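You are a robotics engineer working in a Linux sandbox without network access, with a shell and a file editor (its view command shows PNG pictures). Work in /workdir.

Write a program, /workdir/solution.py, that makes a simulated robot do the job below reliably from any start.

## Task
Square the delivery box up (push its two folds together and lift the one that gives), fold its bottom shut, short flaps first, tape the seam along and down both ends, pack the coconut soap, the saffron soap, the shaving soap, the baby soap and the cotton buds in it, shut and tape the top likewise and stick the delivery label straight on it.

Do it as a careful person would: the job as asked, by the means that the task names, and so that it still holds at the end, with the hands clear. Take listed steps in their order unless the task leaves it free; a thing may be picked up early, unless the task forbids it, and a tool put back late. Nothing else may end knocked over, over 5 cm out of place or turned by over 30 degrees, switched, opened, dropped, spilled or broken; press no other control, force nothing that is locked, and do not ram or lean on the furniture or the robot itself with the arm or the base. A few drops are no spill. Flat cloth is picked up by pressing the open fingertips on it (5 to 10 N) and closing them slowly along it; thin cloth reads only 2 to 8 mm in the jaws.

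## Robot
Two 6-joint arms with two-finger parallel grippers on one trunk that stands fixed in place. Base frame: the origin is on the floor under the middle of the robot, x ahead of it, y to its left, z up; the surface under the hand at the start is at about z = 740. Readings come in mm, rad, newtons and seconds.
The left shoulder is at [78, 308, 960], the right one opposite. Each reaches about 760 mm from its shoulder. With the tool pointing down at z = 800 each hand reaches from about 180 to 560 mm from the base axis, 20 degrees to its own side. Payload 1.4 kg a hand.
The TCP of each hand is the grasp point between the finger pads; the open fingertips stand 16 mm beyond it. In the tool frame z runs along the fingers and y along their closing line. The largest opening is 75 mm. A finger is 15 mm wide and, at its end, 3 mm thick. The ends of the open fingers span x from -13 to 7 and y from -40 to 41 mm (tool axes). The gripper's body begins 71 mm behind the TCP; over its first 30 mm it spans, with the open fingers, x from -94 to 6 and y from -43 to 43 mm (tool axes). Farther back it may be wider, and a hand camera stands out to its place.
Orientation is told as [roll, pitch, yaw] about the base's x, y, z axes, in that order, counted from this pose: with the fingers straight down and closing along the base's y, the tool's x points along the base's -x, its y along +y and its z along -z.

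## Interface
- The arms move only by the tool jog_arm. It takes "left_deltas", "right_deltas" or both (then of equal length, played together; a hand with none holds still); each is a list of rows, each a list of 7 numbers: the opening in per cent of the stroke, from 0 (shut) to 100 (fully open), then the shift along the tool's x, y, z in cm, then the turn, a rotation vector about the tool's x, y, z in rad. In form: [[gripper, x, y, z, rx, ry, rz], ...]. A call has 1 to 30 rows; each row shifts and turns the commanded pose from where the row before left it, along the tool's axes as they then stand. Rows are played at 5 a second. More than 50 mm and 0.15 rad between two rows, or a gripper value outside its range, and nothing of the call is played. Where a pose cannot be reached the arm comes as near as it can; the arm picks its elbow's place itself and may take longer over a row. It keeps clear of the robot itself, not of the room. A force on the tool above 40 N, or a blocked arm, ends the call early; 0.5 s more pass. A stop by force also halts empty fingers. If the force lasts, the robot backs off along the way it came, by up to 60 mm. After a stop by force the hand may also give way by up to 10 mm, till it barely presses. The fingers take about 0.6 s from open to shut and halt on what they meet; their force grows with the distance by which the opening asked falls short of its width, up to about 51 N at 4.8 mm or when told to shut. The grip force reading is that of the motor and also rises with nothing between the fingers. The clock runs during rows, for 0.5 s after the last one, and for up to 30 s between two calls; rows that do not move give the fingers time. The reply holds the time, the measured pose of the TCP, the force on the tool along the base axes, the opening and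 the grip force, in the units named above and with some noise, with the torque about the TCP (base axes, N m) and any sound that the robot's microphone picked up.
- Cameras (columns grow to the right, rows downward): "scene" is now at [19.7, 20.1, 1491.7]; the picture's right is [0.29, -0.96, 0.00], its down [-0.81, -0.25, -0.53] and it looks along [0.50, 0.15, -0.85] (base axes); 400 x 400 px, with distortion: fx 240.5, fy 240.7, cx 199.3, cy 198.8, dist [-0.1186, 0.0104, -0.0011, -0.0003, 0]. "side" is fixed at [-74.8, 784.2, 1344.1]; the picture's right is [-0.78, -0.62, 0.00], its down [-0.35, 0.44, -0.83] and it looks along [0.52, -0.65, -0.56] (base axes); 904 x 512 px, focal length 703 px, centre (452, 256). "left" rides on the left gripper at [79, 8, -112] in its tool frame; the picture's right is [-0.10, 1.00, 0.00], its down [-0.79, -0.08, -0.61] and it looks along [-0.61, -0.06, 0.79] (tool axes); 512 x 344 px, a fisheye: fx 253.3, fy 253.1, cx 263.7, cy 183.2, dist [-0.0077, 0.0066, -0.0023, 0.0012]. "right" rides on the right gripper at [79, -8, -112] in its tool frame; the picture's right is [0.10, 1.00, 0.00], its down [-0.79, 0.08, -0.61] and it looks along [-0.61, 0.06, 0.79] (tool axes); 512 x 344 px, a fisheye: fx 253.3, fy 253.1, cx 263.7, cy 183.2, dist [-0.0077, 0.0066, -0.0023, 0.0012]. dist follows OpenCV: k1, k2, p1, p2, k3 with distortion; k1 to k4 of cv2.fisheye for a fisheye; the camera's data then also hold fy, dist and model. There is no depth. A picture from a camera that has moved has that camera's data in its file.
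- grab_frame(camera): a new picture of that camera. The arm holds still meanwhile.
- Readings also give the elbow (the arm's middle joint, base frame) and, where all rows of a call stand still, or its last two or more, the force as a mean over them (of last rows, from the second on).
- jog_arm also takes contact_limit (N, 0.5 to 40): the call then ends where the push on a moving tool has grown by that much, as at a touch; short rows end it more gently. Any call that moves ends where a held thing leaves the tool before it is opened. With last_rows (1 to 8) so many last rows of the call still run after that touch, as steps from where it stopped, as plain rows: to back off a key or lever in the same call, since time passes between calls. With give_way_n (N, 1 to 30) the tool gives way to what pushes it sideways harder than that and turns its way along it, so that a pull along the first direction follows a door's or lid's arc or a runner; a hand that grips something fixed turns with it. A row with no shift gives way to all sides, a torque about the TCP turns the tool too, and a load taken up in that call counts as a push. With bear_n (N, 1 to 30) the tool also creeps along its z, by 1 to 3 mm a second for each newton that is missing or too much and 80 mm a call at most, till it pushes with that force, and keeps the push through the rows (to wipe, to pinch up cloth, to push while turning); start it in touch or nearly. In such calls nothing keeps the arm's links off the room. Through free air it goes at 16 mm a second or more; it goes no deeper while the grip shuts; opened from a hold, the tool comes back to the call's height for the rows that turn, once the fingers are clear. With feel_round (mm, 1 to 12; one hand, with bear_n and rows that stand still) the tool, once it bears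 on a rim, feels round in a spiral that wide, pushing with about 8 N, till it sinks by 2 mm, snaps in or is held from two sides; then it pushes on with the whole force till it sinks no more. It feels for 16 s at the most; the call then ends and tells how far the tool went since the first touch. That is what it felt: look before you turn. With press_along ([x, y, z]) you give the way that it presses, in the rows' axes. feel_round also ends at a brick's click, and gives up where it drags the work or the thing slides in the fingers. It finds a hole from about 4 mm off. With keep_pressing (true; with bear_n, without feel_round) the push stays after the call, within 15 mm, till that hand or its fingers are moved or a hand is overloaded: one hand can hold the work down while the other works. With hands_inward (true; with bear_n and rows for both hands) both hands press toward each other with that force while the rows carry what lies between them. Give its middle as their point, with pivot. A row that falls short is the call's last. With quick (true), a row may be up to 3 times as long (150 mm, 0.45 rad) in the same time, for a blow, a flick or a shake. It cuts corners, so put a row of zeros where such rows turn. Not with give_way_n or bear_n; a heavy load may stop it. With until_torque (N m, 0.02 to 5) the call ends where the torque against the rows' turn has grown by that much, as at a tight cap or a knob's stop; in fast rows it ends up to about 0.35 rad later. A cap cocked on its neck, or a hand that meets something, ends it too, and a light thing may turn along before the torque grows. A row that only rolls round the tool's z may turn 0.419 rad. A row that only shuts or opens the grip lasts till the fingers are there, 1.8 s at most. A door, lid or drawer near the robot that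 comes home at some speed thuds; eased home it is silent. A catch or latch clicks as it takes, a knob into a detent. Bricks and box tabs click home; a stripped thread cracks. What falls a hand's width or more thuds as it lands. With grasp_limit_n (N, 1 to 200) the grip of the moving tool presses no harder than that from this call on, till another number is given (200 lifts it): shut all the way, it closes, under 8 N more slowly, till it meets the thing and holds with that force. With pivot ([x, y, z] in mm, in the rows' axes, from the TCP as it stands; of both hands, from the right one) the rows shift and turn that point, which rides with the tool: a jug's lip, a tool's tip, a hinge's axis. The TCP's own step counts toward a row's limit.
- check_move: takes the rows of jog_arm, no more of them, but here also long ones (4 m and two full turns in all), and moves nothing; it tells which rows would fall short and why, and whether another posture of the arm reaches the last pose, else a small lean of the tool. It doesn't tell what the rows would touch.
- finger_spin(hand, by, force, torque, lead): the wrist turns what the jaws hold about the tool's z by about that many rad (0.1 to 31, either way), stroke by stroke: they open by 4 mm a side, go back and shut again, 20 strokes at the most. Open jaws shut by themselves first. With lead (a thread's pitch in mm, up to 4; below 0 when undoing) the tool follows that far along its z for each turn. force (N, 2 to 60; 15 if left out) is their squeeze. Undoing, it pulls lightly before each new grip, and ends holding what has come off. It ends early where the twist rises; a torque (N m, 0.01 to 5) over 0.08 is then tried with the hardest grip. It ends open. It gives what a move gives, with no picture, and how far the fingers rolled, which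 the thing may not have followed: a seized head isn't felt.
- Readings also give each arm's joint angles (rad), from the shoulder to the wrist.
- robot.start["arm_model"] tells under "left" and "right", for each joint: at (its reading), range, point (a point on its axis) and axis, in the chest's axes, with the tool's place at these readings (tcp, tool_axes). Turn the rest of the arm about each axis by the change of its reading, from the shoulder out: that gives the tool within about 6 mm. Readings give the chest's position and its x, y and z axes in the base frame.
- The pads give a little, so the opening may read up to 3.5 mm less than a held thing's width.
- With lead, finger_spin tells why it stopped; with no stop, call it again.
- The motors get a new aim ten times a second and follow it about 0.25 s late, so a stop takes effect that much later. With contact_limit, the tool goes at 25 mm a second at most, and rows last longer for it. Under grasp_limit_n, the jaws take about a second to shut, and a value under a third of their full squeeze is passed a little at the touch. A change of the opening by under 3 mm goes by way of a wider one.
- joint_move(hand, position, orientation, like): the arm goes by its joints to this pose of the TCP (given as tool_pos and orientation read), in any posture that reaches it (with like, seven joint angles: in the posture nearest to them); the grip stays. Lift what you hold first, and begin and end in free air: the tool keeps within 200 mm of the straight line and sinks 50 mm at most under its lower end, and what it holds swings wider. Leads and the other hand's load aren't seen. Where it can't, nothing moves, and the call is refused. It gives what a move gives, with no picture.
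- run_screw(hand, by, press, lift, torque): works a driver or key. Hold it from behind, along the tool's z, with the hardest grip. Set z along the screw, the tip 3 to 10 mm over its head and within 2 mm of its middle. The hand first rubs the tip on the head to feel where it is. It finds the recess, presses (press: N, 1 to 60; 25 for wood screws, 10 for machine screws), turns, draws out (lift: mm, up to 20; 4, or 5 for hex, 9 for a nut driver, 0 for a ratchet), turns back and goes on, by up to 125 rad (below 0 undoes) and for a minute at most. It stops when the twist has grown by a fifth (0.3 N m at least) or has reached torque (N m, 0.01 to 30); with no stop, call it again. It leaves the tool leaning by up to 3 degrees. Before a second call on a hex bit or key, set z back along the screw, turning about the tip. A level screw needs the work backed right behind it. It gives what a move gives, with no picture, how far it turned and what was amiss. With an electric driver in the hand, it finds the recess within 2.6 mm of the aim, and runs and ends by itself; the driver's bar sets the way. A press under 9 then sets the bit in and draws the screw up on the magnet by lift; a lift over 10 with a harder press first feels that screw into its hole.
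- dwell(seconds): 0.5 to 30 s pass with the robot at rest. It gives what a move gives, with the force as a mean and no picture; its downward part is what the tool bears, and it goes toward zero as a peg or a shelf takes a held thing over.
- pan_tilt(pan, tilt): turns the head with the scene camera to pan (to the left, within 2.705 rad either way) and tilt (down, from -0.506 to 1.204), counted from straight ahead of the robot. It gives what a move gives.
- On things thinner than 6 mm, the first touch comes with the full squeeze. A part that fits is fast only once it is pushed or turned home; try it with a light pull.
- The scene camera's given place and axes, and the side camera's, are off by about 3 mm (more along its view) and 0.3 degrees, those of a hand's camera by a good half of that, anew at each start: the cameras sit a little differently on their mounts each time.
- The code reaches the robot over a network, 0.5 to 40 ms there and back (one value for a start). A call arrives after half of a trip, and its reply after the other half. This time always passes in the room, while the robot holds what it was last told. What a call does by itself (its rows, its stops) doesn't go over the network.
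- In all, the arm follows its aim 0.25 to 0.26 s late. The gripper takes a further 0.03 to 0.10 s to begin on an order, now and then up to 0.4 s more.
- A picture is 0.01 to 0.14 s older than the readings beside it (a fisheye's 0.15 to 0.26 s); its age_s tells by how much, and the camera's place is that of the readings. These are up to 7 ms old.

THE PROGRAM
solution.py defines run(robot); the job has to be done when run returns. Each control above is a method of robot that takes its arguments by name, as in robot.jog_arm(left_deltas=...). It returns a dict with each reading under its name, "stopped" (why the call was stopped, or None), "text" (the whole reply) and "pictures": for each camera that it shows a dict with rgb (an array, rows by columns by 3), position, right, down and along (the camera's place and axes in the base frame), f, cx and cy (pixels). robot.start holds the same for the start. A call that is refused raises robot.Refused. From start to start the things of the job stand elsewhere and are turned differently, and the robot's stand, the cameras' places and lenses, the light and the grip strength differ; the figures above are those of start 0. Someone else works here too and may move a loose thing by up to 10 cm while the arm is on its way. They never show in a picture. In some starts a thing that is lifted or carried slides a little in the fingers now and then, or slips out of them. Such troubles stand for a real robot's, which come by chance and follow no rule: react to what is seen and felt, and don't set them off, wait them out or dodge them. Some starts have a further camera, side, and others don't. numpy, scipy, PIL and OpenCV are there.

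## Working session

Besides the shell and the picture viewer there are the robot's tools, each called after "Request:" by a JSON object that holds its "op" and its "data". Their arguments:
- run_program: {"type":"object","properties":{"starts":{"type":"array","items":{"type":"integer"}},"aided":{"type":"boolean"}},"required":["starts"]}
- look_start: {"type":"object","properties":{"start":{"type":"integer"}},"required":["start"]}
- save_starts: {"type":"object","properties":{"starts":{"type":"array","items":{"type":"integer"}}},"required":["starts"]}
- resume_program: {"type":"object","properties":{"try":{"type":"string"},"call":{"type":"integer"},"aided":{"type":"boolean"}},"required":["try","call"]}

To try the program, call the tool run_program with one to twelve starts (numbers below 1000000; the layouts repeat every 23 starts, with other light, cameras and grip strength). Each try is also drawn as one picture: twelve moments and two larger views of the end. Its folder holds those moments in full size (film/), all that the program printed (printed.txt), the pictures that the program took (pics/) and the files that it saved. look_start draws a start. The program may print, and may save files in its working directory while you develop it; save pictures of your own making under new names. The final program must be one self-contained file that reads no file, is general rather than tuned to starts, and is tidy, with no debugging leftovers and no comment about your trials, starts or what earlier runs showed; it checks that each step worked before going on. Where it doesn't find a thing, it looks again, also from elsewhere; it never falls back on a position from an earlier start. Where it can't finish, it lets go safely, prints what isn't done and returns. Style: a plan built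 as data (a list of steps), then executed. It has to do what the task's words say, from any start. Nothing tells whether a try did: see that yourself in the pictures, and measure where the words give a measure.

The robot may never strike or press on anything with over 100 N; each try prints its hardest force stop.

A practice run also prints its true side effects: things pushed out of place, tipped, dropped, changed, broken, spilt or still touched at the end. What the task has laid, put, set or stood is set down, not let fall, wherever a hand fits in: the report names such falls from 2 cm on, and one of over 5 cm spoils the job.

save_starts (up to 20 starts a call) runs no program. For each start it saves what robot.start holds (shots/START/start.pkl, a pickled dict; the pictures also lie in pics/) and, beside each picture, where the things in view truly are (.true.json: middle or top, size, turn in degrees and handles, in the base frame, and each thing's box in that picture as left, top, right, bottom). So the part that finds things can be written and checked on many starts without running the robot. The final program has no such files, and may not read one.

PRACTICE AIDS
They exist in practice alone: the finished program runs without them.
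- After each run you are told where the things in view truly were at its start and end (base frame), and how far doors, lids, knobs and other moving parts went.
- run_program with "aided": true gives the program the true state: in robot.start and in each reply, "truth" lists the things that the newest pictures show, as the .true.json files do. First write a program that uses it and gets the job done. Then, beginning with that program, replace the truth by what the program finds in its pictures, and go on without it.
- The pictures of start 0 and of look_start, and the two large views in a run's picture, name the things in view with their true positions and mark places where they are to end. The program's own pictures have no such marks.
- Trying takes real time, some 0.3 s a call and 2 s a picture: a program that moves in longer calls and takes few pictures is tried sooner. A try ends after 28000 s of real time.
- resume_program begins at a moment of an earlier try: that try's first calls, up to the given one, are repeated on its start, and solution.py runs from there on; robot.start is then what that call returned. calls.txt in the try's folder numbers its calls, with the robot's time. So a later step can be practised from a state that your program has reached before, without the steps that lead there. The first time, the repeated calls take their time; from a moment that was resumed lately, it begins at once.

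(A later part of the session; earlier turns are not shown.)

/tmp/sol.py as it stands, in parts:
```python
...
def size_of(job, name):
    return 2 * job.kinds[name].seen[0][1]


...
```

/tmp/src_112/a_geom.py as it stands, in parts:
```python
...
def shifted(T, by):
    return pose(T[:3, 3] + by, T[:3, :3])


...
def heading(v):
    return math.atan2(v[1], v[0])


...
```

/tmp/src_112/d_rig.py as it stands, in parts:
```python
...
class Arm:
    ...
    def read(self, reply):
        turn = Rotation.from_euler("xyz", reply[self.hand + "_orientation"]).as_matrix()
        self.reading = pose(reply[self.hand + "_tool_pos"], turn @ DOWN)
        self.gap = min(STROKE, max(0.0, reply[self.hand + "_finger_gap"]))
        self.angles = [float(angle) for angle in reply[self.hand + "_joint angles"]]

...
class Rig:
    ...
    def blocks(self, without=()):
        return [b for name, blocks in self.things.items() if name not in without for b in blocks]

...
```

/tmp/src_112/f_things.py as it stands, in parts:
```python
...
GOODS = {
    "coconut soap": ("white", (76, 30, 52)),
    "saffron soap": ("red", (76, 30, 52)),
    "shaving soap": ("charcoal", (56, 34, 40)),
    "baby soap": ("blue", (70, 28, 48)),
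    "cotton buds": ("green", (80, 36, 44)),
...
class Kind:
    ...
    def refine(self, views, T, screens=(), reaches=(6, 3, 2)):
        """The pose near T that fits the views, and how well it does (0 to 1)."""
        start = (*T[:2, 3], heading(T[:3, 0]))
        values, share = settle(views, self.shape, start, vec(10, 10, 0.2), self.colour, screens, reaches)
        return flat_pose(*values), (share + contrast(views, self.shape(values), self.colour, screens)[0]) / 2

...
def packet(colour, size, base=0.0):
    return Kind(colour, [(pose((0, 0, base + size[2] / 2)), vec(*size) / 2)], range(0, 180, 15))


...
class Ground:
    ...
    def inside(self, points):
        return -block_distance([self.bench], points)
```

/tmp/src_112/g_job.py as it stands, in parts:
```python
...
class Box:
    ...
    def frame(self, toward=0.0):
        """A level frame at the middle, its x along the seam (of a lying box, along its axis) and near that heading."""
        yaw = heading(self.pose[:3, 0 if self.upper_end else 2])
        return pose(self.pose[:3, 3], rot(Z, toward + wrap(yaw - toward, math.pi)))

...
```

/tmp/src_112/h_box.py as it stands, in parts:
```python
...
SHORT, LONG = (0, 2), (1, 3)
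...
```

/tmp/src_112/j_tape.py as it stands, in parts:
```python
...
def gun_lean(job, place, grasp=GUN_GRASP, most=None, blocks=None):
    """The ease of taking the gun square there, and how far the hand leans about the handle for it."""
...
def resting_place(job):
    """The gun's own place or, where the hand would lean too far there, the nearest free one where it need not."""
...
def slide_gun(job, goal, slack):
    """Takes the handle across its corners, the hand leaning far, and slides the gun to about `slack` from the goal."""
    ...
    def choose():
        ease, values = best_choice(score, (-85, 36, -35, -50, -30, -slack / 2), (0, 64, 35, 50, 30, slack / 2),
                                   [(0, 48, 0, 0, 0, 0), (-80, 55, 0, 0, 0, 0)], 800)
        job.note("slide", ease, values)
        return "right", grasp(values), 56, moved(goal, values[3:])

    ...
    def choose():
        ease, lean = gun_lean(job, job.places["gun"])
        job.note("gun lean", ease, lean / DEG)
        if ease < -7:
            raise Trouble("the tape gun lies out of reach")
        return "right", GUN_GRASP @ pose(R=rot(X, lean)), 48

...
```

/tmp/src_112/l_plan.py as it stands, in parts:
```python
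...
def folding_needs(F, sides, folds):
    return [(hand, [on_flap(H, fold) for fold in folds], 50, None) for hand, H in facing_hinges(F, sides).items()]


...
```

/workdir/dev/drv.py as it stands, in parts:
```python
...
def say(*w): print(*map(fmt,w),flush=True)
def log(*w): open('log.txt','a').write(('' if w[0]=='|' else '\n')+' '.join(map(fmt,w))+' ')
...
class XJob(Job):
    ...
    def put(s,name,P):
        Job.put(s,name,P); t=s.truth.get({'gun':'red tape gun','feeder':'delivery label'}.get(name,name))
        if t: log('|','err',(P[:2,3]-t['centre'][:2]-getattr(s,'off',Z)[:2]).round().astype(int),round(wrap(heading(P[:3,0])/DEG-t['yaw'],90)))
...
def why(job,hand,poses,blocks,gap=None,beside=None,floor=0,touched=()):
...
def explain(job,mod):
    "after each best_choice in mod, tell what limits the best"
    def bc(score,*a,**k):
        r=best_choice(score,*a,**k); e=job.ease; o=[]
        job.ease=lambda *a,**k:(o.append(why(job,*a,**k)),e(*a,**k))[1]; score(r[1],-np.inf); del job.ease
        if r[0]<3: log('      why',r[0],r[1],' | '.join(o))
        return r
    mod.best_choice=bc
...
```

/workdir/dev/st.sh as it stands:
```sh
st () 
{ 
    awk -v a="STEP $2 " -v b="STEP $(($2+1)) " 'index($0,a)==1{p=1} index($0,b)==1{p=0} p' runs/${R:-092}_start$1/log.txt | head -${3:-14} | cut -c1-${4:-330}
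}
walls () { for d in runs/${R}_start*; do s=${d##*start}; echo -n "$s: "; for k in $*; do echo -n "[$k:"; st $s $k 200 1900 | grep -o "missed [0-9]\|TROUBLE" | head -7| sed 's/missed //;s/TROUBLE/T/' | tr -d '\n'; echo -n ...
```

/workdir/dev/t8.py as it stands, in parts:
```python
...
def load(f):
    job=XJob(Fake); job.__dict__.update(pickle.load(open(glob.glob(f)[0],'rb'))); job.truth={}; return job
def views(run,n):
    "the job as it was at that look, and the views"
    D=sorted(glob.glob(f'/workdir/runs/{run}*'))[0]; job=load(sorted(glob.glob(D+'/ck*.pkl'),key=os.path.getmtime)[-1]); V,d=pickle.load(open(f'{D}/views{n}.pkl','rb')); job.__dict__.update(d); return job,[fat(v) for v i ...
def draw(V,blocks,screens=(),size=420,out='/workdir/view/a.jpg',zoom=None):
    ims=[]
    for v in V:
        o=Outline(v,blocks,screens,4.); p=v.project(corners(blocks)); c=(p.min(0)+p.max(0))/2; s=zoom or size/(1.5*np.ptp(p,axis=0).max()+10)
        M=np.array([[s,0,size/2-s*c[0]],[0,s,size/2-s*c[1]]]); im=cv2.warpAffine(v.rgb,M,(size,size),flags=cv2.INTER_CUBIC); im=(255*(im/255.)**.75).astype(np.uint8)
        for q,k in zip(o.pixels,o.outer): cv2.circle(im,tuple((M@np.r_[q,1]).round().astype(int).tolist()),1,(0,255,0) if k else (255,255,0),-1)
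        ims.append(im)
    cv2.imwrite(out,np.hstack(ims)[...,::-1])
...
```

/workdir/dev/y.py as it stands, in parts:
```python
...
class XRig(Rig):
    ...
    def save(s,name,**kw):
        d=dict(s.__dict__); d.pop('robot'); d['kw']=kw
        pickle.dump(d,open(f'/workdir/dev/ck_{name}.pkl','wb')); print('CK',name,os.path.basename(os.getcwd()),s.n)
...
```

```bash
cd /workdir; cat > /tmp/a.py <<'E'
from t8 import *
job=load('/workdir/runs/112_start82/ck5.pkl'); G=job.stations['folding']; F=job.box.frame(heading(G[:3,0])); say(F,G,F[2,3])
for hand,aims,*_ in folding_needs(F,SHORT,(-22,-15,-8,0,50,117,145)): say(hand,why(job,hand,aims,job.blocks(['box'])))
for s in (71,72,73,75,76,77,80,82,84,85,90,91):
    j=load(f'/workdir/runs/112_start{s}/ck2.pkl'); say(s,s%23,j.places['gun'],j.places['feeder'],j.stations['taping'],j.stations['folding'])
E
dev/py /tmp/a.py; python3 - <<'E'
from PIL import Image
import glob
a=Image.open('/workdir/shots/6/pics/000_side.png'); fs=sorted(glob.glob('/workdir/runs/112_start75/pics/*_right.*g')); print([f[-14:] for f in fs]); 
E
sed -n 18,30p src/f_things.py; grep -n "def swing_box" -A48 src/h_box.py
```

```text
<430 74 80> <441 73 86> 862
left l -10:q4 -8:q4 -6:q4 -3:q4 28:q4 52:q4 56:q4
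right r 66:q5 67:q5 68:q5 70:q5 87:q5 101:q4 98:q4
71 2 <563 -230 -75> <269 -293 -0> <413 110 -3> <315 64 90>
72 3 <646 -125 -74> <390 -174 16> <443 114 -3> <386 84 90>
73 4 <608 -67 -74> <313 -130 -1> <402 152 2> <379 80 90>
75 6 <794 -180 -66> <541 -214 -6> <468 70 -7> <439 72 86>
76 7 <632 -234 -72> <305 -325 18> <412 61 -10> <383 14 89>
77 8 <664 -274 -73> <369 -341 0> <414 57 -11> <384 -11 86>
80 11 <608 -222 -74> <313 -287 0> <416 61 -10> <378 14 90>
82 13 <764 -169 -74> <508 -236 -25> <463 92 -5> <441 73 86>
84 15 <704 -72 -74> <408 -137 0> <433 126 -1> <400 80 90>
85 16 <769 -178 -76> <477 -249 10> <469 83 -5> <444 60 86>
90 21 <603 -137 -76> <335 -185 -9> <410 131 -1> <397 92 90>
91 22 <724 -167 -76> <387 -208 2> <430 126 -1> <400 80 90>
['/000_right.png', '/041_right.png', '/045_right.png', '/048_right.png', '/052_right.png', '/056_right.png', '/060_right.png', '/064_right.png', '/067_right.png', '/145_right.png', '/150_right.png', '/162_right.png', '/167_right.png', '/175_right.png', '/188_right.png', '/193_right.png', '/197_right.png', '/203_right.png', '/214_right.png', '/219_right.png', '/227_right.png', '/232_right.png', '/236_right.png', '/241_right.png']
GUN_LYING = pose((0, 0, 29))
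GUN_RED = [block(HERE, (-151, -27.5, -14), (-20, -7.5, 14.5))] + disc(pose((38, 8, 0)), 36.5, 24.5, 25.5)
GUN_SOLID = [block(HERE, (-152, -29, -15), (-19, -6, 15)), block(HERE, (-17, -32, -29), (93, 38, 27)),
             block(HERE, (8, -47, -29), (68, 63, 27)), block(HERE, (90, -63, -29), (154, -15, 27))]


class Kind:
    """A thing that stands on the bench: what shows of it in its colour, and what it fills."""

    def __init__(self, colour, seen, yaws, solid=None, patch=None, size=None):
        self.colour, self.seen, self.yaws, self.solid = colour, seen, yaws, solid or seen
        self.patch = seen[0][0][:3, 3] if patch is None else vec(*patch)
        self.size = size or seen[0][1][:2].sum()
207:def swing_box(job, goal, front_toward=None):
208-    """Takes the standing box by a long flap and brings its seam onto the goal's x axis, or else half way there."""
209-    box, start, options = job.box, job.box.frame(), []
210-    for share in (1, 0.5):
211-        for half_turns in (0, 1) if max(options, default=[0], key=merit)[0] < 5 else ():
212-            end = flat_pose(*goal[:2, 3], heading(goal[:3, 0]) + half_turns * math.pi, start[2, 3])
213-            front = -(end @ inv(start) @ box.pose)[:3, 1]
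214-            if apart(start, end)[1] < 115 * DEG if front_toward is None else front @ front_toward > 0:
215-                frames = [blend(start, end, share * s) for s in (0, 0.5, 1)]
216-                options += [(*best_pinch(job, hand, side, frames), hand, frames) for hand in SIDE for side in LONG]
217-    ease, grasp, hand, frames = max(options, key=merit)
218-    end = frames[-1]
219-    job.note("swing", [round(option[0]) for option in options], hand)
220-    if ease < 0:
221-        raise Trouble("no hand reaches a flap to turn the box by")
222-    job.make_way(hand, [F @ grasp @ pose((0, 0, back)) for F in frames for back in (0, -42)])
223-    pinch(job, **{hand: start @ grasp})
224-    lift = 3 if job.packed else 14
225-    job.follow(12, 0.07, **{hand: [shifted(blend(start, end, s), Z * lift) @ grasp for s in np.linspace(0, 1, 10)]})
226-    job.arrive(**{hand: end @ grasp})
227-    job.put_box(box.changed(end @ inv(start)))
228-    unpinch(job, hand)
229-
230-
231-def true_up(job):
232-    """Takes the standing tube by two facing flaps and shifts them till its corners are square."""
233-    box = job.box
234-    true = box.changed(corner=SQUARE + (SQUARE - box.corner) / 4)
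235-    F = box.frame()
236-    sides = sorted(range(4), key=lambda side: -hinge(F, side)[1, 3])[::3]
237-    starts, ends = {}, {}
238-    for hand, side in zip(SIDE, sides):
239-        wall = box.flap_at(hinge(F, side))[0]
240-        ends[hand] = F @ best_pinch(job, hand, side, [F])[1]
241-        starts[hand] = box.parts[wall][0] @ inv(box.changed(corner=SQUARE).parts[wall][0]) @ ends[hand]
242-        ends[hand] = true.parts[wall][0] @ inv(box.parts[wall][0]) @ starts[hand]
243-    pinch(job, **starts)
244-    job.follow(4, 0.03, **ends)
245-    job.arrive(**ends)
246-    job.wait(2)
247-    job.put_box(box.changed(corner=SQUARE))
248-    unpinch(job, *SIDE)
249-
250-
251-def bring_box(job, goal, front_toward=None):
252-    """Sees to it that the standing box is square and on the goal."""
253-    for _ in range(6):
254-        F = job.box.frame(heading(goal[:3, 0]))
255-        if np.linalg.norm((F - goal)[:2, 3]) > 15 or apart(F, goal)[1] > 6 * DEG:
```

View /workdir/runs/112_start75/film.png

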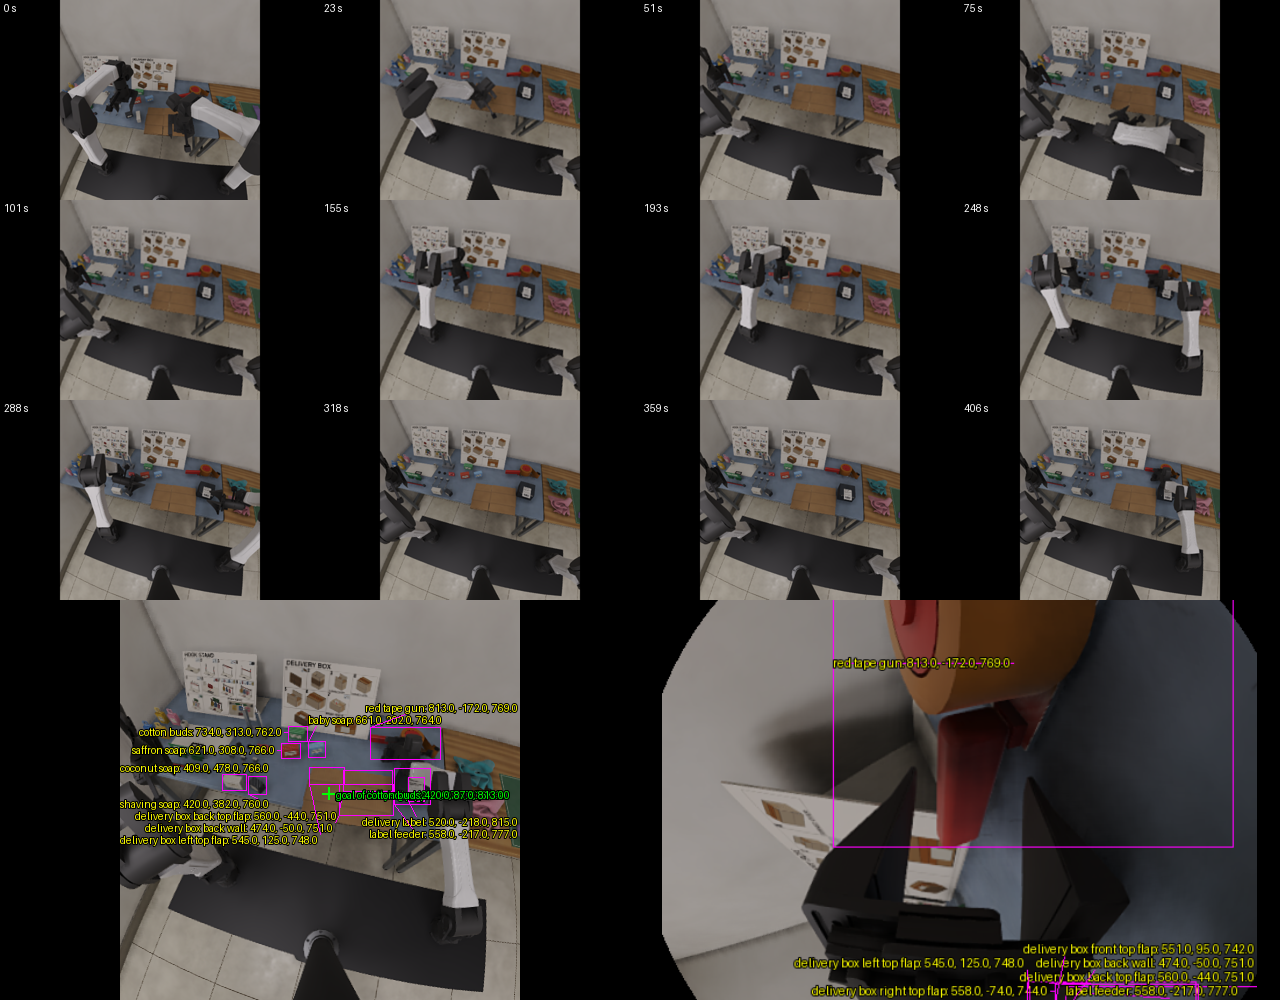

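```bash
cd /workdir; grep -n "def eased" -A32 src/*.py | cut -d- -f3- | cut -c1-200; cat > /tmp/a.py <<'E'
from t8 import *
import j_tape
class Stop(Exception): pass
def rg(job,choose): choose(); raise Stop
j_tape.reach_for_gun=rg
for d in eval(sys.argv[1]):
    job=load('/workdir/runs/112_start75/ck2.pkl'); job.note=lambda *w:say('  ',*w); explain(job,j_tape); say('shift',d)
    job.put('feeder',shifted(job.places['feeder'],(*d[:2],0)))
    goal=resting_place(job); say(goal,gun_lean(job,goal))
    try: slide_gun(job,goal,0)
    except Stop: pass
E
(dev/py /tmp/a.py "[(0,0),(-40,0),(-28,-28)]" >/tmp/o1 & dev/py /tmp/a.py "[(-80,-20),(-120,-20),(0,-100)]" > /tmp/o2; wait); cat /tmp/o1 /tmp/o2; python3 - <<'E'
from PIL import Image
ims=[Image.open(f'/workdir/runs/112_start75/pics/{n}_right.png') for n in ('056','060','064','067')]
o=Image.new('RGB',(1024,688))
for i,m in enumerate(ims): o.paste(m,(i%2*512,i//2*344))
o.save('/workdir/view/a.jpg')
E
```

```text
src/g_job.py:83:    def eased(self, hand, T):
        """The pose, with the fingers swung away from the shoulder as far as the wrist needs it."""
        across = unit(np.cross(T[:3, 3] - arm_base(hand), Z))
        poses = [turn_about(T[:3, 3], across, swing * DEG) @ T for swing in range(0, 31, 3)]
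        return max(poses, key=lambda T: min(0.1, self.arms[hand].posture_for(T)[1]))

    def look(self, *cameras):
        if set(cameras) & set(SIDE):
            self.wait(0.8)
        views = []
        for camera in cameras:
            picture = self.call("grab_frame", camera=camera)["pictures"][camera]
            views.append(Sight(picture, self, camera, self.bench_colours.get(camera)))
            self.bench_colours.setdefault(camera, views[-1].bench)
        return views

    def put(self, name, T):
        self.places[name], self.things[name] = T, placed(T, self.kinds[name].solid)

    def put_box(self, box):
        self.box, self.things["box"] = box, box.blocks
        for name, T in self.packed.items():
            self.things[name] = placed(box.pose @ T, self.kinds[name].solid)

    def beside(self, hand):
        other = self.other(hand)
        return other.body(other.posture())

    def make_way(self, hand, poses):
        """Parks the other arm if it stands near where the hand is going."""
        (centres, radii), (others, sizes) = self.arms[hand].swept(poses), self.beside(hand)
        if (cdist(centres, others[0]) - radii[:, None] - sizes).min() < 40:
            self.travel(**{self.other(hand).hand: PARKED[self.other(hand).hand]})
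shift (0 0)
      why -18 [-121 51 5.5 21] r -1:reach 10:reach 17:reach 5:box/0 10:?/41 22:?/37
   rest -18 [-121 51 5.5 21]
<673 -129 -61> (5.2 0.42)
      why -11 [-52 51 -11 12 1.2 0.00] r 2:reach 0:box/5 6:feeder/62 1:feeder/56 3:feeder/9 16:box/1 21:feeder/12
   slide -11 [-52 51 -11 12 1.2 0.00]
shift (-40 0)
      why -8.1 [-119 1.2 -9.3 23] r 1:reach 7:feeder/9 10:feeder/1 0:feeder/15 6:feeder/4 20:feeder/1
   rest -8.1 [-119 1.2 -9.3 23]
<675 -179 -76> (-1.4 0.42)
      why 0.23 [-30 52 -3.8 0.28 -0.03 0.00] r 4:reach 4:box/8 9:feeder/56 18:feeder/52 8:feeder/16 6:feeder/56 5:feeder/15
   slide 0.23 [-30 52 -3.8 0.28 -0.03 0.00]
shift (-28 -28)
      why -3.9 [-114 -20 -9.4 23] r 3:reach 13:feeder/9 15:feeder/1 6:feeder/15 12:feeder/4 23:feeder/1
   rest -3.9 [-114 -20 -9.4 23]
<680 -200 -76> (4.4 0.42)
      why 1.7 [-25 54 -0.18 3.4 0.08 0.00] r 7:reach 7:box/8 15:feeder/62 20:feeder/56 10:feeder/15 12:feeder/56 8:feeder/15
   slide 1.7 [-25 54 -0.18 3.4 0.08 0.00]
shift (-80 -20)
      why -2.2 [-123 -27 -14 23] r 6:reach 19:reach 28:reach 7:feeder/15 21:feeder/6 29:feeder/1
   rest -2.2 [-123 -27 -14 23]
<671 -208 -80> (4.9 0.42)
      why 0.65 [-9.3 55 3.9 2.6 0.30 0.00] r 5:reach 5:box/8 11:box/18 38:box/18 36:feeder/56 8:feeder/56 6:feeder/15
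   slide 0.65 [-9.3 55 3.9 2.6 0.30 0.00]
shift (-120 -20)
      why -0.95 [-121 -37 -14 23] r 7:reach 21:reach 30:reach 19:reach 31:reach 38:reach
   rest -0.95 [-121 -37 -14 23]
<673 -218 -80> (5.2 0.42)
      why 0.85 [-18 54 1.8 2.4 0.33 0.00] r 5:reach 5:box/8 14:box/18 39:reach 41:q6 7:feeder/56 5:feeder/15
   slide 0.85 [-18 54 1.8 2.4 0.33 0.00]
shift (0 -100)
      why -4.1 [-104 -28 -5.5 23] r 3:reach 16:reach 26:reach 15:reach 27:reach 35:reach
   rest -4.1 [-104 -28 -5.5 23]
<690 -209 -72> (5.2 0.42)
   slide 3.8 [-24 54 -1.00 -0.05 0.13 0.00]
```

View /workdir/view/a.jpg

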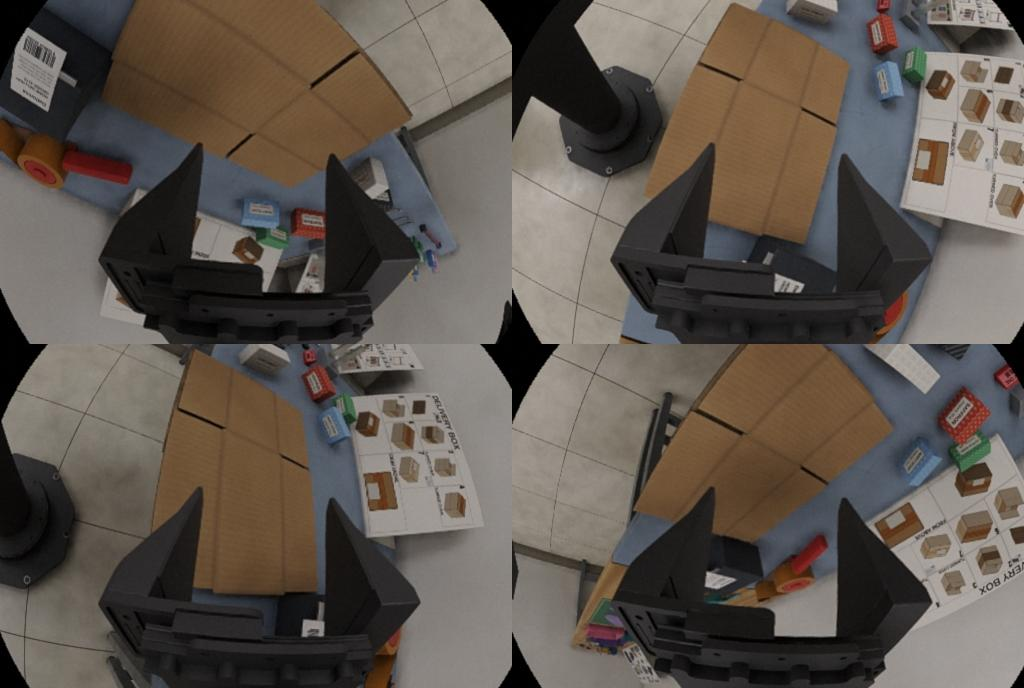

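```bash
cd /workdir; (dev/py /tmp/a.py "[(0,-40),(0,-34)]" >/tmp/o1 & dev/py /tmp/a.py "[(-14,-37),(-24,-24)]" > /tmp/o2; wait); cat /tmp/o1 /tmp/o2; grep -h " rest \| slide " runs/112_start8[245]/log.txt runs/112_start91/log.txt runs/111_start*/log.txt | cut -c1-60 | paste - - - | head -12; sed -n 20,99p src/d_rig.py; sed -n 136,170p src/d_rig.py; grep -n "^def aimed" -A12 src/*.py | cut -c1-180; grep -n "^def tip_at" -A5 src/*.py | cut -c1-180;  sed -n 60,82p src/g_job.py
```

```text
shift (0 -40)
      why -5.7 [-99 -24 -2.6 23] r 1:reach 10:feeder/9 13:feeder/1 1:feeder/15 9:feeder/4 21:feeder/1
   rest -5.7 [-99 -24 -2.6 23]
<695 -204 -69> (-0.62 0.42)
   slide 3.3 [-30 54 0.70 0.05 0.36 0.00]
shift (0 -34)
      why -7.6 [-101 -19 -2.8 23] r 1:reach 9:feeder/9 12:feeder/1 0:feeder/15 8:feeder/4 21:feeder/1
   rest -7.6 [-101 -19 -2.8 23]
<693 -199 -69> (-1.4 0.42)
      why 2.8 [-30 54 0.74 0.73 0.22 0.00] r 7:reach 7:box/8 10:feeder/62 26:feeder/56 18:feeder/15 7:feeder/56 8:feeder/12
   slide 2.8 [-30 54 0.74 0.73 0.22 0.00]
shift (-14 -37)
      why -4.2 [-109 -29 -8.2 23] r 3:reach 11:feeder/9 14:feeder/1 4:feeder/15 10:feeder/4 22:feeder/1
   rest -4.2 [-109 -29 -8.2 23]
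<685 -209 -74> (2.1 0.42)
   slide 3.4 [-23 54 0.55 0.02 0.02 0.00]
shift (-24 -24)
      why -4.6 [-112 -16 -8.4 23] r 2:reach 11:feeder/9 14:feeder/1 4:feeder/15 10:feeder/4 22:feeder/1
   rest -4.6 [-112 -16 -8.4 23]
<682 -196 -75> (2.4 0.42)
      why 1.9 [-20 54 2.4 0.41 -0.26 0.00] r 6:reach 5:box/8 13:feeder/62 16:feeder/56 7:feeder/15 9:feeder/56 6:feeder/15
   slide 1.9 [-20 54 2.4 0.41 -0.26 0.00]
   135 rest -1.5 [-83 -60 -9.6 23] 	   135 slide 7.0 [-23 48 0.99 -0.15 -0.02 0.00] 	   92 rest -15 [-45 -24 6.9 19] 
   92 slide 3.2 [0.00 36 -15 0.00 0.00 0.00] 	   348 rest 3.5 [-49 -17 3.9 23] 	   934 rest 3.5 [-49 -17 3.9 23] 
   945 slide 7.9 [0.00 39 -1.2 -0.33 -0.55 -0.06] 	   119 rest -16 [-73 -12 7.7 20] 	   119 slide -5.1 [-11 46 -4.4 21 4.5 0.00] 
   408 rest 2.6 [-73 -16 6.5 22] 	   967 rest 2.6 [-73 -16 6.5 22] 	   977 slide 6.8 [-35 48 0.13 -1.3 -0.22 0.05] 
   119 rest -14 [-45 -21 4.7 17] 	   119 slide 7.8 [0.00 36 -3.2 0.16 -0.29 0.00] 	   387 rest 4.0 [-49 -20 4.9 18] 
   1030 rest 4.0 [-49 -20 4.9 18] 	   1054 slide 8.2 [0.00 36 -0.17 0.07 -0.08 0.00] 	   118 rest -3.8 [-81 -44 -7.3 23] 
   118 slide 7.2 [-14 49 -0.16 0.09 -0.11 0.00] 	   147 rest -14 [-42 -11 5.4 17] 	   147 slide 2.5 [0.00 36 -1.8 1.4 -9.9 0.00] 
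   420 rest 4.1 [-45 -15 5.3 19] 		
}


class Trouble(Exception):
    """A step did not go as it should."""


class Stopped(Trouble):
    """A move ended early."""


class Aim:
    """Where the tool is truly to be, and the force with which its point `at` is to push there."""

    trim = np.zeros(6)

    def __init__(self, T, push=(0, 0, 0), at=TIP, trim=trim):
        self.pose, self.push, self.at, self.trim = T, np.asarray(push, float), at, trim

    def toward(self, other, s):
        return Aim(blend(self.pose, other.pose, s), self.push + s * (other.push - self.push),
                   other.at if other.push.any() else self.at, self.trim + s * (other.trim - self.trim))


def tip_at(point, R, push=(0, 0, 0)):
    return Aim(pose(point, R) @ pose(-TIP), push)


def droop(posture):
    """How far the hand's own weight bends the wrist beyond what its motors read."""
    pitch = posture[1] + posture[2] + posture[3] - math.pi / 2
    sideways = math.sin(pitch) * math.sin(posture[4])
    return vec(0, 0, 0, 0.42 * math.tanh(3 * math.cos(pitch)), -0.27 * math.tanh(3 * sideways), 0) * DEG


class Arm:
    """One arm: its errors, its load and what it was last told."""

    def __init__(self, hand, reply):
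        self.hand = hand
        self.zeros, self.stand, self.camera_seat = np.zeros(6), np.eye(4), np.eye(4)
        self.weight, self.weight_at, self.carried = 0.0, np.zeros(3), None
        self.read(reply)
        self.command, self.opening, self.aim = self.reading, self.gap, Aim(self.reading)

    def read(self, reply):
        turn = Rotation.from_euler("xyz", reply[self.hand + "_orientation"]).as_matrix()
        self.reading = pose(reply[self.hand + "_tool_pos"], turn @ DOWN)
        self.gap = min(STROKE, max(0.0, reply[self.hand + "_finger_gap"]))
        self.angles = [float(angle) for angle in reply[self.hand + "_joint angles"]]

    def carry(self, weight=0.0, at=(0, 0, 0), balls=None):
        self.weight, self.weight_at, self.carried = weight, vec(*at), balls

    @contextlib.contextmanager
    def as_if_empty(self):
        balls, self.carried = self.carried, None
        try:
            yield
        finally:
            self.carried = balls

    def body(self, postures, gap=None):
        balls = hand_balls(max(self.gap, self.opening) if gap is None else gap, self.carried)
        centres, radii = arm_balls(self.hand, postures, balls)
        return apply(self.stand, centres), radii

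    def swept(self, poses):
        centres, radii = self.body(np.array([self.posture_for(T)[0] for T in poses]))
        return centres.reshape(-1, 3), np.tile(radii, len(poses))

    def posture_for(self, T):
        posture, margin = inverse(self.hand, inv(self.stand) @ T)
        return posture - droop(posture), margin

    def pose_for(self, posture):
        return self.stand @ forward(self.hand, posture + droop(posture))

    def lag(self):
        return inverse(self.hand, self.command)[0] - inverse(self.hand, self.reading)[0]
        return min(150 * (1 - (lag / MOST_LAG).max()), (block_distance(FIXED["trunk"], centres) - radii).min())

    def sag(self, T):
        """How far the load alone holds the tool under its command."""
        return apart(self.order(Aim(T)), self.order(Aim(T, -self.weight * Z, self.weight_at)))[0]

    def torques(self):
        """What the joints bear beyond the load, from how far they give way."""
        return self.lag() / SOFTNESS - self.levers(self.posture(), self.weight_at)[:, 2] * self.weight

    def push(self, at=TIP, along=None):
        """The likeliest force with which the tool pushes, mainly along a direction where one is known."""
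        spread = 900 * np.eye(3) if along is None else 900 * np.outer(along, along) + 0.5 * np.eye(3)
        levers = self.levers(self.posture(), at)
        return spread @ levers.T @ np.linalg.solve(levers @ spread @ levers.T + np.diag(FRICTION ** 2), self.torques())

    def trimmed(self, aim, most):
        """The aim, with the torques added that now hold the tool off its course."""
        trim, pressing = self.torques(), aim if aim.push.any() else self.aim
        if pressing.push.any():
            along = unit(pressing.push)
            trim = trim - self.levers(self.posture(), pressing.at) @ along * (self.push(pressing.at, along) @ along)
        return Aim(aim.pose, aim.push, aim.at, trim / max(1, np.abs(trim / most).max()))


COMMAND_LOW = np.maximum(JOINT_LOW + 0.004, vec(-9, -9, 0.3, -9, -9, -9))
COMMAND_HIGH = JOINT_HIGH - 0.004


class Rig:
    """The robot, with moves that keep clear of the known things."""

    def __init__(self, robot):
        self.robot = robot
        self.arms = {hand: Arm(hand, robot.start) for hand in SIDE}
src/a_geom.py:99:def aimed(yaw, lean, roll=0.0):
src/a_geom.py-100-    """Tool that leans from straight down toward the heading yaw and is rolled about its fingers."""
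src/a_geom.py-101-    return rot(Z, yaw) @ rot(Y, -lean) @ DOWN @ rot(Z, roll)
src/a_geom.py-102-
src/a_geom.py-103-
src/a_geom.py-104-# ----------------------------------------------------------------------------------------------
src/a_geom.py-105-# Arm kinematics
src/a_geom.py-106-# ----------------------------------------------------------------------------------------------
src/a_geom.py-107-
src/a_geom.py-108-SIDE = {"left": 1, "right": -1}
src/a_geom.py-109-JOINT_AXES = (Z, Y, Y, Y, Z, X)
src/a_geom.py-110-JOINT_ZERO = vec(0, 0, math.pi / 2, 0, 0, 0)
src/a_geom.py-111-LINKS = (vec(20, 0, 0), vec(0, 0, 264), vec(245, 0, 60), vec(74, 0, 0), vec(0, 0, 0), vec(166.3, 0, -44))
src/d_rig.py:44:def tip_at(point, R, push=(0, 0, 0)):
src/d_rig.py-45-    return Aim(pose(point, R) @ pose(-TIP), push)
src/d_rig.py-46-
src/d_rig.py-47-
src/d_rig.py-48-def droop(posture):
src/d_rig.py-49-    """How far the hand's own weight bends the wrist beyond what its motors read."""

    def call(self, control, **arguments):
        reply = super().call(control, **arguments)
        for line in reply["text"].splitlines():
            if line.startswith("heard"):
                self.heard += line
        return reply

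    def rips(self):
        """The most rips of the tape that have been heard without its snapping."""
        return max(run.count("rip") for run in self.heard.split("snap"))

    def spare(self, points):
        """How far the points lie outside the part of the bench that the work needs."""
        return on_floor(self.spare_map, points)

    def above(self, hand, T, distance, way=None):
        """A pose so far back along the fingers, or the given way, or as near to that as the arm reaches."""
        way = -T[:3, 2] if way is None else way
        inward = unit((arm_base(hand) - T[:3, 3]) * (1, 1, 0))
        poses = [shifted(T, distance * (way + pull * inward)) for pull in (0, 0.15, -0.15, 0.3, -0.3, 0.5)]
        return max(poses, key=lambda T: min(0.04, self.arms[hand].posture_for(T)[1]))
```

```bash
cd /workdir; cat > /tmp/b.py <<'E'
from t8 import *
import re
def test(run,n,name):
    job,V=views(run,n); out=[]
    L=open(glob.glob(f'/workdir/runs/{run}/log.txt')[0]).read()
    T=job.things[name][0][0].copy(); T[2,3]=TABLE; size=size_of(job,name)
    for k in (job.kinds[name],packet(job.kinds[name].colour,size[[0,2,1]])):
        seen,score=k.refine(V,T,job.blocks([name]),(12,6,3)); out.append(score)
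    return out
for n in (636,672,676,681,699,703,707,712): say(n,test('112_start91',n,'cotton buds'))
for run in ('112_start91','112_start77','112_start85','112_start80'):
    L=open(f'/workdir/runs/{run}/log.txt').read()
    say(run,[(name[:3],*test(run,int(n),name)) for n,name,sc in re.findall(r'(\d+) close look (\w+ \w+) (\S+)',L) if name in GOODS and float(sc)<0.7])
E
dev/py /tmp/b.py; sed -n 1,20p src/d_rig.py | cut -c1-200; grep -n "def locate" -A32 src/g_job.py; grep -n "def see_box" -A36 src/g_job.py; grep -n "^FINGER_BALLS" -A3 src/*.py | cut -c1-220; . dev/st.sh; R=112; st 85 4
```

```text
636 (0.85 0.56)
672 (0.46 0.93)
676 (0.49 0.89)
681 (0.53 0.83)
699 (0.54 0.91)
703 (0.50 0.91)
707 (0.61 0.92)
712 (0.51 0.83)
112_start91 ((cot 0.46 0.93) (cot 0.49 0.89) (cot 0.53 0.83) (cot 0.54 0.91) (cot 0.50 0.91) (cot 0.61 0.92) (cot 0.51 0.83))
112_start77 ((sha 0.67 0.49))
112_start85 ()
112_start80 ((bab 0.69 0.51) (bab 0.69 0.45) (bab 0.66 0.37) (sha 0.68 0.55))
from c_body import *

# ----------------------------------------------------------------------------------------------
# Moving the soft arms
# ----------------------------------------------------------------------------------------------

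TIP = vec(0, 0, 16)
STROKE = 75.0
FULL_GRIP = 200
SOFTNESS = 1 / vec(90, 90, 90, 10, 10, 9)
UNREAD_FLEX = vec(0.11, 0.11, 0.11, 0.035, 0.035, 0.035)
FRICTION = vec(0.6, 0.6, 0.6, 0.06, 0.06, 0.06)
FIRM, GENTLE = vec(7, 7, 7, 2.2, 2.2, 2), vec(2.2, 2.2, 2.2, 0.9, 0.9, 0.7)
MOST_LAG = vec(122, 0.48)
USUAL_SAG, SAFE_SAG = 43.5, 25.0
TALLEST = 185.0
FIXED = {
    "table": [block(np.eye(4), (0, -1500, 500), (1500, 1500, TABLE))],
    "trunk": [block(np.eye(4), (-75, -440, 790), (173, 440, 868)), block(np.eye(4), (-90, -50, 890), (15, 50, 1560))],
}
187:    def locate(self, name, views, kinds=None):
188-        """Finds a thing in the views; where they leave doubt, looks again from elsewhere."""
189-        screens, where = self.blocks([name]), self.free_bench(name)
190-        middle = self.box.pose[:3, 3] * (1, 1, 0) + Z * (TABLE + 25)
191-        spots = [middle + (x, y, 0) for y in (250, -230, 0) for x in (120, -80)]
192-        for attempt in range(2 * len(spots) + 1):
193-            results = [(*kind.find(views, screens, where), kind) for kind in kinds or [self.kinds[name]]]
194-            T, score, kind = max(results, key=lambda result: result[1] + 0.06 * (result is results[0]))
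195-            self.note(name, score, T)
196-            if score > SURE + 0.05 and len(nearest_views(views, apply(T, kind.patch), screens)) > 1:
197-                self.kinds[name] = kind
198-                return self.put(name, T)
199-            target = apply(T, kind.patch) if attempt % 2 == 0 and score > 0.3 else spots[attempt // 2 % len(spots)]
200-            hand = "left" if target[1] > 0 else "right"
201-            bearing = heading(arm_base(hand) - target) / DEG
202-            try:
203-                self.travel(**{hand: self.view_of(hand, target, (bearing - 100, bearing + 100), (50, 88), (260, 400))})
204-                views = views + self.look(hand)
205-            except Trouble:
206-                continue
207-        raise Trouble(f"the {name} is nowhere to be seen")
208-
209-
210-def varied_views(job, hand, target, count):
211-    """Poses that show the target, as unlike in posture as can be."""
212-    arm, blocks, beside, pool = job.arms[hand], job.blocks(), job.beside(hand), []
213-    for _ in range(8000):
214-        T = viewpoint(hand, target, *job.random.uniform((0, 40, 290, -180), (360, 88, 420, 180)))
215-        if len(pool) < 25 * count and job.ease(hand, [T], blocks, STROKE, beside, 15) > 15 and T[2, 3] > TABLE + 130:
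216-            pool.append(arm.posture_for(T)[0])
217-    if len(pool) < count:
218-        raise Trouble(f"the {hand} camera has no place to look from")
219-    pool = np.array(pool)
141:    def see_box(self, views=None, loose=(), rigid=False):
142-        """Brings the box's pose, its corner and the loose flaps up to date; returns how far it was off."""
143-        views, box, screens = views or self.watch_box(), self.box, self.blocks(["box"])
144-
145-        def shaped(values):
146-            motion = pose((*values[:2], 0)) @ turn_about(box.pose[:3, 3], Z, values[2])
147-            return box.changed(motion, max(FLAT, values[3]), zip(loose, values[4:]))
148-
149-        def shape(values):
150-            return shaped(values).blocks
151-
152-        def fitted(values):
153-            values, share = settle(views, shape, values, spread, "card", screens, (9, 5, 3, 2))
154-            for index, flap in [*enumerate(loose, 4)] * 2:
155-                others = [part for name, part in shaped(values).parts.items() if name != flap]
156-                trials = [np.r_[values[:index], fold * DEG, values[index + 1:]] for fold in range(-9, 90, 3)]
157-                values = max(trials, key=lambda trial: rim_share(views, shaped(trial).parts[flap], others)
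158-                             - 0.12 * math.tanh(3 * abs(trial[index] - expected[index])))
159-            if loose:
160-                values, share = settle(views, shape, values, spread, "card", screens, (5, 2))
161-            return (share + contrast(views, shape(values), "card", screens)[0]) / 2, values
162-
163-        expected = np.r_[0, 0, 0, box.corner, [box.flaps[flap] for flap in loose]]
164-        spread = np.r_[15, 15, 0.2, 1e-4 if rigid else 0.2, np.full(len(loose), 0.01)]
165-        score, values = fitted(expected)
166-        for within, yaws, skews in ((36, 12, 12), (132, 48, 36)):
167-            if score < 0.7:
168-                seeds = [np.r_[0, 0, yaw * DEG, box.corner + skew * DEG, expected[4:]] for yaw in range(-yaws, yaws + 1, 12)
169-                         for skew in ([0] if rigid else range(-skews, 13, 12))]
170-                found = fitted(search(views, shape, seeds, "card", screens, within, 12)[1])
171-                score, values = max((score, values), found, key=merit)
172-        self.note("box", score, values)
173-        if score < SURE:
174-            raise Trouble("the box does not look as it should")
175-        self.put_box(shaped(values))
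176-        return np.linalg.norm(values[:3] * (1, 1, 100))
177-
src/c_body.py:23:FINGER_BALLS = np.vstack([
src/c_body.py-24-    (-4, 0, 13, 3), (4, 0, 13, 3), (3, 1, 5, 4), (-7, 1, 5, 4), beads((2, 2, -4, 5), (-12, 2, -4, 5), 2),
src/c_body.py-25-    beads((1, 3, -15, 6), (-18, 3, -15, 6), 3), beads((0, 5, -28, 7), (-28, 5, -28, 7), 3),
src/c_body.py-26-    beads((-2, 8, -42, 9), (-41, 8, -42, 9), 3), beads((-5, 14, -59, 13), (-78, 14, -64, 13), 4),
STEP 4 call 182 t 347: stand the box bottom up 
   182 tip 9.7 [1.5 1.6 74 45 -0.88 67 46 0.60] 
   191 box 0.52 [-48 10 -21 96] 
   191 TROUBLE the box does not look as it should turn_up:158 see_box:174 
   197 box 0.70 [-39 8 -23 96 -9 -6 10 6] | coc 0.95 1.0 | saf 0.81 1.8 | sha 0.72 0.97 | bab 0.74 2.4 | cot 0.70 1.1 
   cpu 11 
```

```bash
cd /workdir; sed -n 118,205p src/h_box.py; . dev/st.sh; for R in 111 112; do for d in runs/${R}_start*; do s=${d##*start}; echo "$s/$((s%23)): $(st $s 4 3 | tail -2 | cut -c8-62 | tr '\n' ' ')"; done; done
```

```text
def at_walls(values, T, half_width, squeeze=0.0):
    """Aims for the open fingertips on a box's sides; values are the spot (x, z) and each hand's pitch, tilt and roll."""
    aims = {}
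    for (hand, s), (pitch, tilt, roll) in zip(SIDE.items(), (values[2:5], values[5:])):
        R = rot(Y, -pitch * DEG) @ rot(X, -s * tilt * DEG) @ aimed(0, 0, math.copysign(SQUARE, roll))
        spot = vec(values[0], s * (half_width + 7 * math.cos(tilt * DEG)), values[1])
        aims[hand] = tip_at(apply(T, spot), T[:3, :3] @ R, -s * squeeze * T[:3, 1])
    return aims


def tip_forward(job, goal):
    """Holds the box between both hands and rolls it a quarter turn away from the robot, onto the goal."""
    box, blocks = job.box, job.blocks(["box"])
    F = box.frame()
    spots = apply(inv(F), corners(box.blocks))
    start, half = F @ pose((spots.min(0) + spots.max(0)) / 2), np.ptp(spots, axis=0) / 2
    wall = min((LENGTH / 2, WIDTH / 2), key=lambda inner: abs(inner - half[1])) + CARD
    end = flat_pose(*goal[:2, 3], wrap(heading(goal[:3, 0]), SQUARE)) @ pose(R=rot(Y, SQUARE))

    def midway(share, lift=0.0):
        T = blend(start, end, share)
        return shifted(T, Z * (TABLE + lift - corners([(T, half)])[:, 2].min()))

    def holding(values, T, out=0.0, squeeze=0.0):
        return at_walls(values, T, wall + out, squeeze)

    def score(values, floor):
        worst = 25
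        for T, out in stages:
            for hand, aim in holding(values, T, out).items():
                if worst > floor:
                    worst = min(worst, job.ease(hand, [aim], blocks, STROKE, None, floor, [(T, half)]))
        return worst - np.hypot(*values[:2]) / 10

    stages = [(midway(0, 8), 20), (midway(1, 8), 20), (midway(0), 0), (midway(1), 0), (midway(0.5, 12), 0)]
    ease, values = best_choice(score, (-25, -25) + (-20, 35, -1) * 2, (25, 25) + (110, 70, 1) * 2,
                               [USUAL_HOLD] + [(0, 0, 55, 55, a, 55, 55, b) for a in (-1, 1) for b in (-1, 1)], 700, 20)
    job.note("tip", ease, values)
    if ease < -9:
        raise Trouble("the hands have no room to turn the box")
    job.open_to(left=STROKE, right=STROKE)
    job.travel(**holding(values, midway(0, 5), 20))
    job.follow(6, **both([holding(values, midway(0)), holding(values, midway(0), 0, 6)]))
    job.follow(12, **both([holding(values, midway(share, 12), 0, 6) for share in np.linspace(0, 1, 13)]))
    job.follow(6, **both([holding(values, midway(1), 0, 6), holding(values, midway(1)), holding(values, midway(1, 5), 20)]))
    job.put_box(box.changed(midway(1) @ inv(start)))


def hinge(F, side):
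    """The crease of an upper flap, its x inward; the short flaps are the even sides."""
    inner, wall = (WIDTH, "front") if side % 2 else (LENGTH, "right")
    return F @ pose(R=rot(Z, side * SQUARE)) @ pose((-(inner + CARD) / 2, 0, HALF_HEIGHT[wall]))


def pinching(along, lean, roll, fold=0.0):
    """The tool's pose on a flap's rim, counted from the flap's hinge."""
    return pose(R=rot(Y, fold)) @ pose((0, along, 58), rot(X, lean * DEG) @ aimed(0, 0, math.copysign(SQUARE, roll)))


def best_pinch(job, hand, side, frames):
    """The easiest pinch on the flap at that side for taking the box through the frames."""
    blocks, fold = job.blocks(["box"]), job.box.flaps[job.box.flap_at(hinge(frames[0], side))]

    def score(values, floor):
        poses = [hinge(F, side) @ pinching(*values, fold) for F in frames]
        poses += [poses[0] @ pose((0, 0, -40)), poses[-1] @ pose((0, 0, -40))]
        return min(30, job.ease(hand, poses, blocks, 40, floor=floor)) - abs(values[0]) / 10 - 10 * abs(fold)

    ease, values = best_choice(score, (-25, -60, -1), (25, 60, 1), [(0, 0, -1), (0, 0, 1)], 70, 28)
    return ease, hinge(HERE, side) @ pinching(*values, fold)


def pinch(job, **poses):
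    """Shuts the fingers on the flaps at these poses."""
    job.open_to(**dict.fromkeys(poses, 40))
    job.travel(**{hand: T @ pose((0, 0, -42)) for hand, T in poses.items()})
    job.arrive(**poses)
    job.grip(**dict.fromkeys(poses, 0))
    if not all(1.0 < job.arms[hand].gap < 6 for hand in poses):
        raise Trouble("the fingers missed the flap")


def unpinch(job, *hands):
    job.grip(**dict.fromkeys(hands, 30))
    job.follow(**{hand: job.arms[hand].aim.pose @ pose((0, 0, -42)) for hand in hands})

46/0: tip 14 [-18 25 75 56 -0.87 55 54 -0.92]  box 0.85 [1 2 0 91] | err [2 -2 1] c=91  
47/1: tip 14 [6.5 25 73 53 -0.83 57 47 -0.92]  box 0.89 [2 1 2 90] | err [5 1 1] c=90  
51/5: tip 15 [12 25 63 57 -0.47 47 49 -0.97]  box 0.86 [-3 2 0 90] | err [1 1 1] c=90  
55/9: tip 13 [24 25 61 53 -0.68 55 48 -1.0]  box 0.82 [2 0 0 91] | err [2 -4 1] c=91  
57/11: tip 12 [25 25 57 55 -0.54 55 49 -0.81]  box 0.91 [-1 2 2 88] | err [2 1 1] c=88  
58/12: tip 14 [6.6 25 72 58 -0.74 56 48 -0.82]  box 0.88 [1 2 2 88] | err [2 0 1] c=89  
59/13: 
60/14: tip 14 [6.4 25 73 56 -0.99 57 48 -0.96]  box 0.93 [0 3 2 88] | err [-1 1 1] c=88  
63/17: tip 10 [8.2 25 64 59 -0.22 57 46 -0.97]  box 0.87 [-2 1 -1 92] | err [1 -1 1] c=92  
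66/20: tip 21 [5.6 25 71 64 -1.0 53 59 -1.0]  box 0.91 [1 2 0 90] | err [3 -2 1] c=89  
67/21: tip 14 [9.7 25 68 53 -0.99 57 48 -0.96]  box 0.91 [3 2 0 90] | err [0 2 1] c=90  
68/22: tip 15 [11 25 73 56 -0.68 56 47 -0.88]  box 0.75 [-5 3 3 88] | err [-1 -2 5] c=88  
71/2: tip 16 [13 12 66 56 -0.97 39 49 -0.44]  box 0.79 [-3 0 1 88]  
72/3: tip 14 [17 25 71 57 -0.67 56 48 -1.0]  box 0.90 [-3 1 2 89]  
73/4: tip 8.7 [6.2 25 72 55 -0.93 56 45 -0.85]  box 0.91 [0 2 2 92]  
75/6: 
76/7: tip 11 [25 21 72 60 -1.0 55 47 -1.0]  box 0.87 [-1 4 2 90]  
77/8: tip 13 [11 25 62 49 -0.97 57 48 -0.96]  box 0.88 [1 2 1 91]  
80/11: tip 12 [25 25 62 58 -0.90 54 49 -1.0]  box 0.84 [1 2 2 88]  
82/13: tip 7.4 [1.0 2.5 77 56 -0.70 68 37 0.41]  box 0.76 [-12 1 -6 95]  
84/15: tip 20 [0.71 24 73 55 -1.0 57 50 -0.84]  box 0.89 [0 -1 1 90]  
85/16: tip 9.7 [1.5 1.6 74 45 -0.88 67 46 0.60]  box 0.52 [-48 10 -21 96]  
90/21: tip 14 [-3.4 25 71 56 -0.53 59 47 -0.82]  box 0.82 [-1 1 1 90]  
91/22: tip 14 [12 25 70 55 -0.81 56 48 -0.92]  box 0.84 [-4 0 0 89]  
```

```bash
cd /workdir; cat > /tmp/b.py <<'E'
from t8 import *
job,V=views('112_start85',191); j2,_=views('112_start85',197); say(job.box.frame(),job.ground.inside(vec(400,60,TABLE)[None]),{n[:3]:job.places[n] for n in GOODS})
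draw(V,job.box.blocks,size=380)
E
dev/py /tmp/b.py; sed -n 181,192p runs/112_start85/calls.txt | cut -c1-150
```

```text
<444 60 86> [21] (<423 382 -106> <417 485 -96> <512 388 157> <620 316 92> <696 223 79>)
181 347.1 s grab_frame
182 347.1 s grab_frame
183 353.5 s jog_arm
184 355.3 s jog_arm
185 360.8 s jog_arm
186 363.0 s jog_arm
187 365.6 s jog_arm
188 366.9 s dwell
189 366.9 s grab_frame
190 367.0 s grab_frame
191 367.0 s grab_frame
192 370.2 s jog_arm
```

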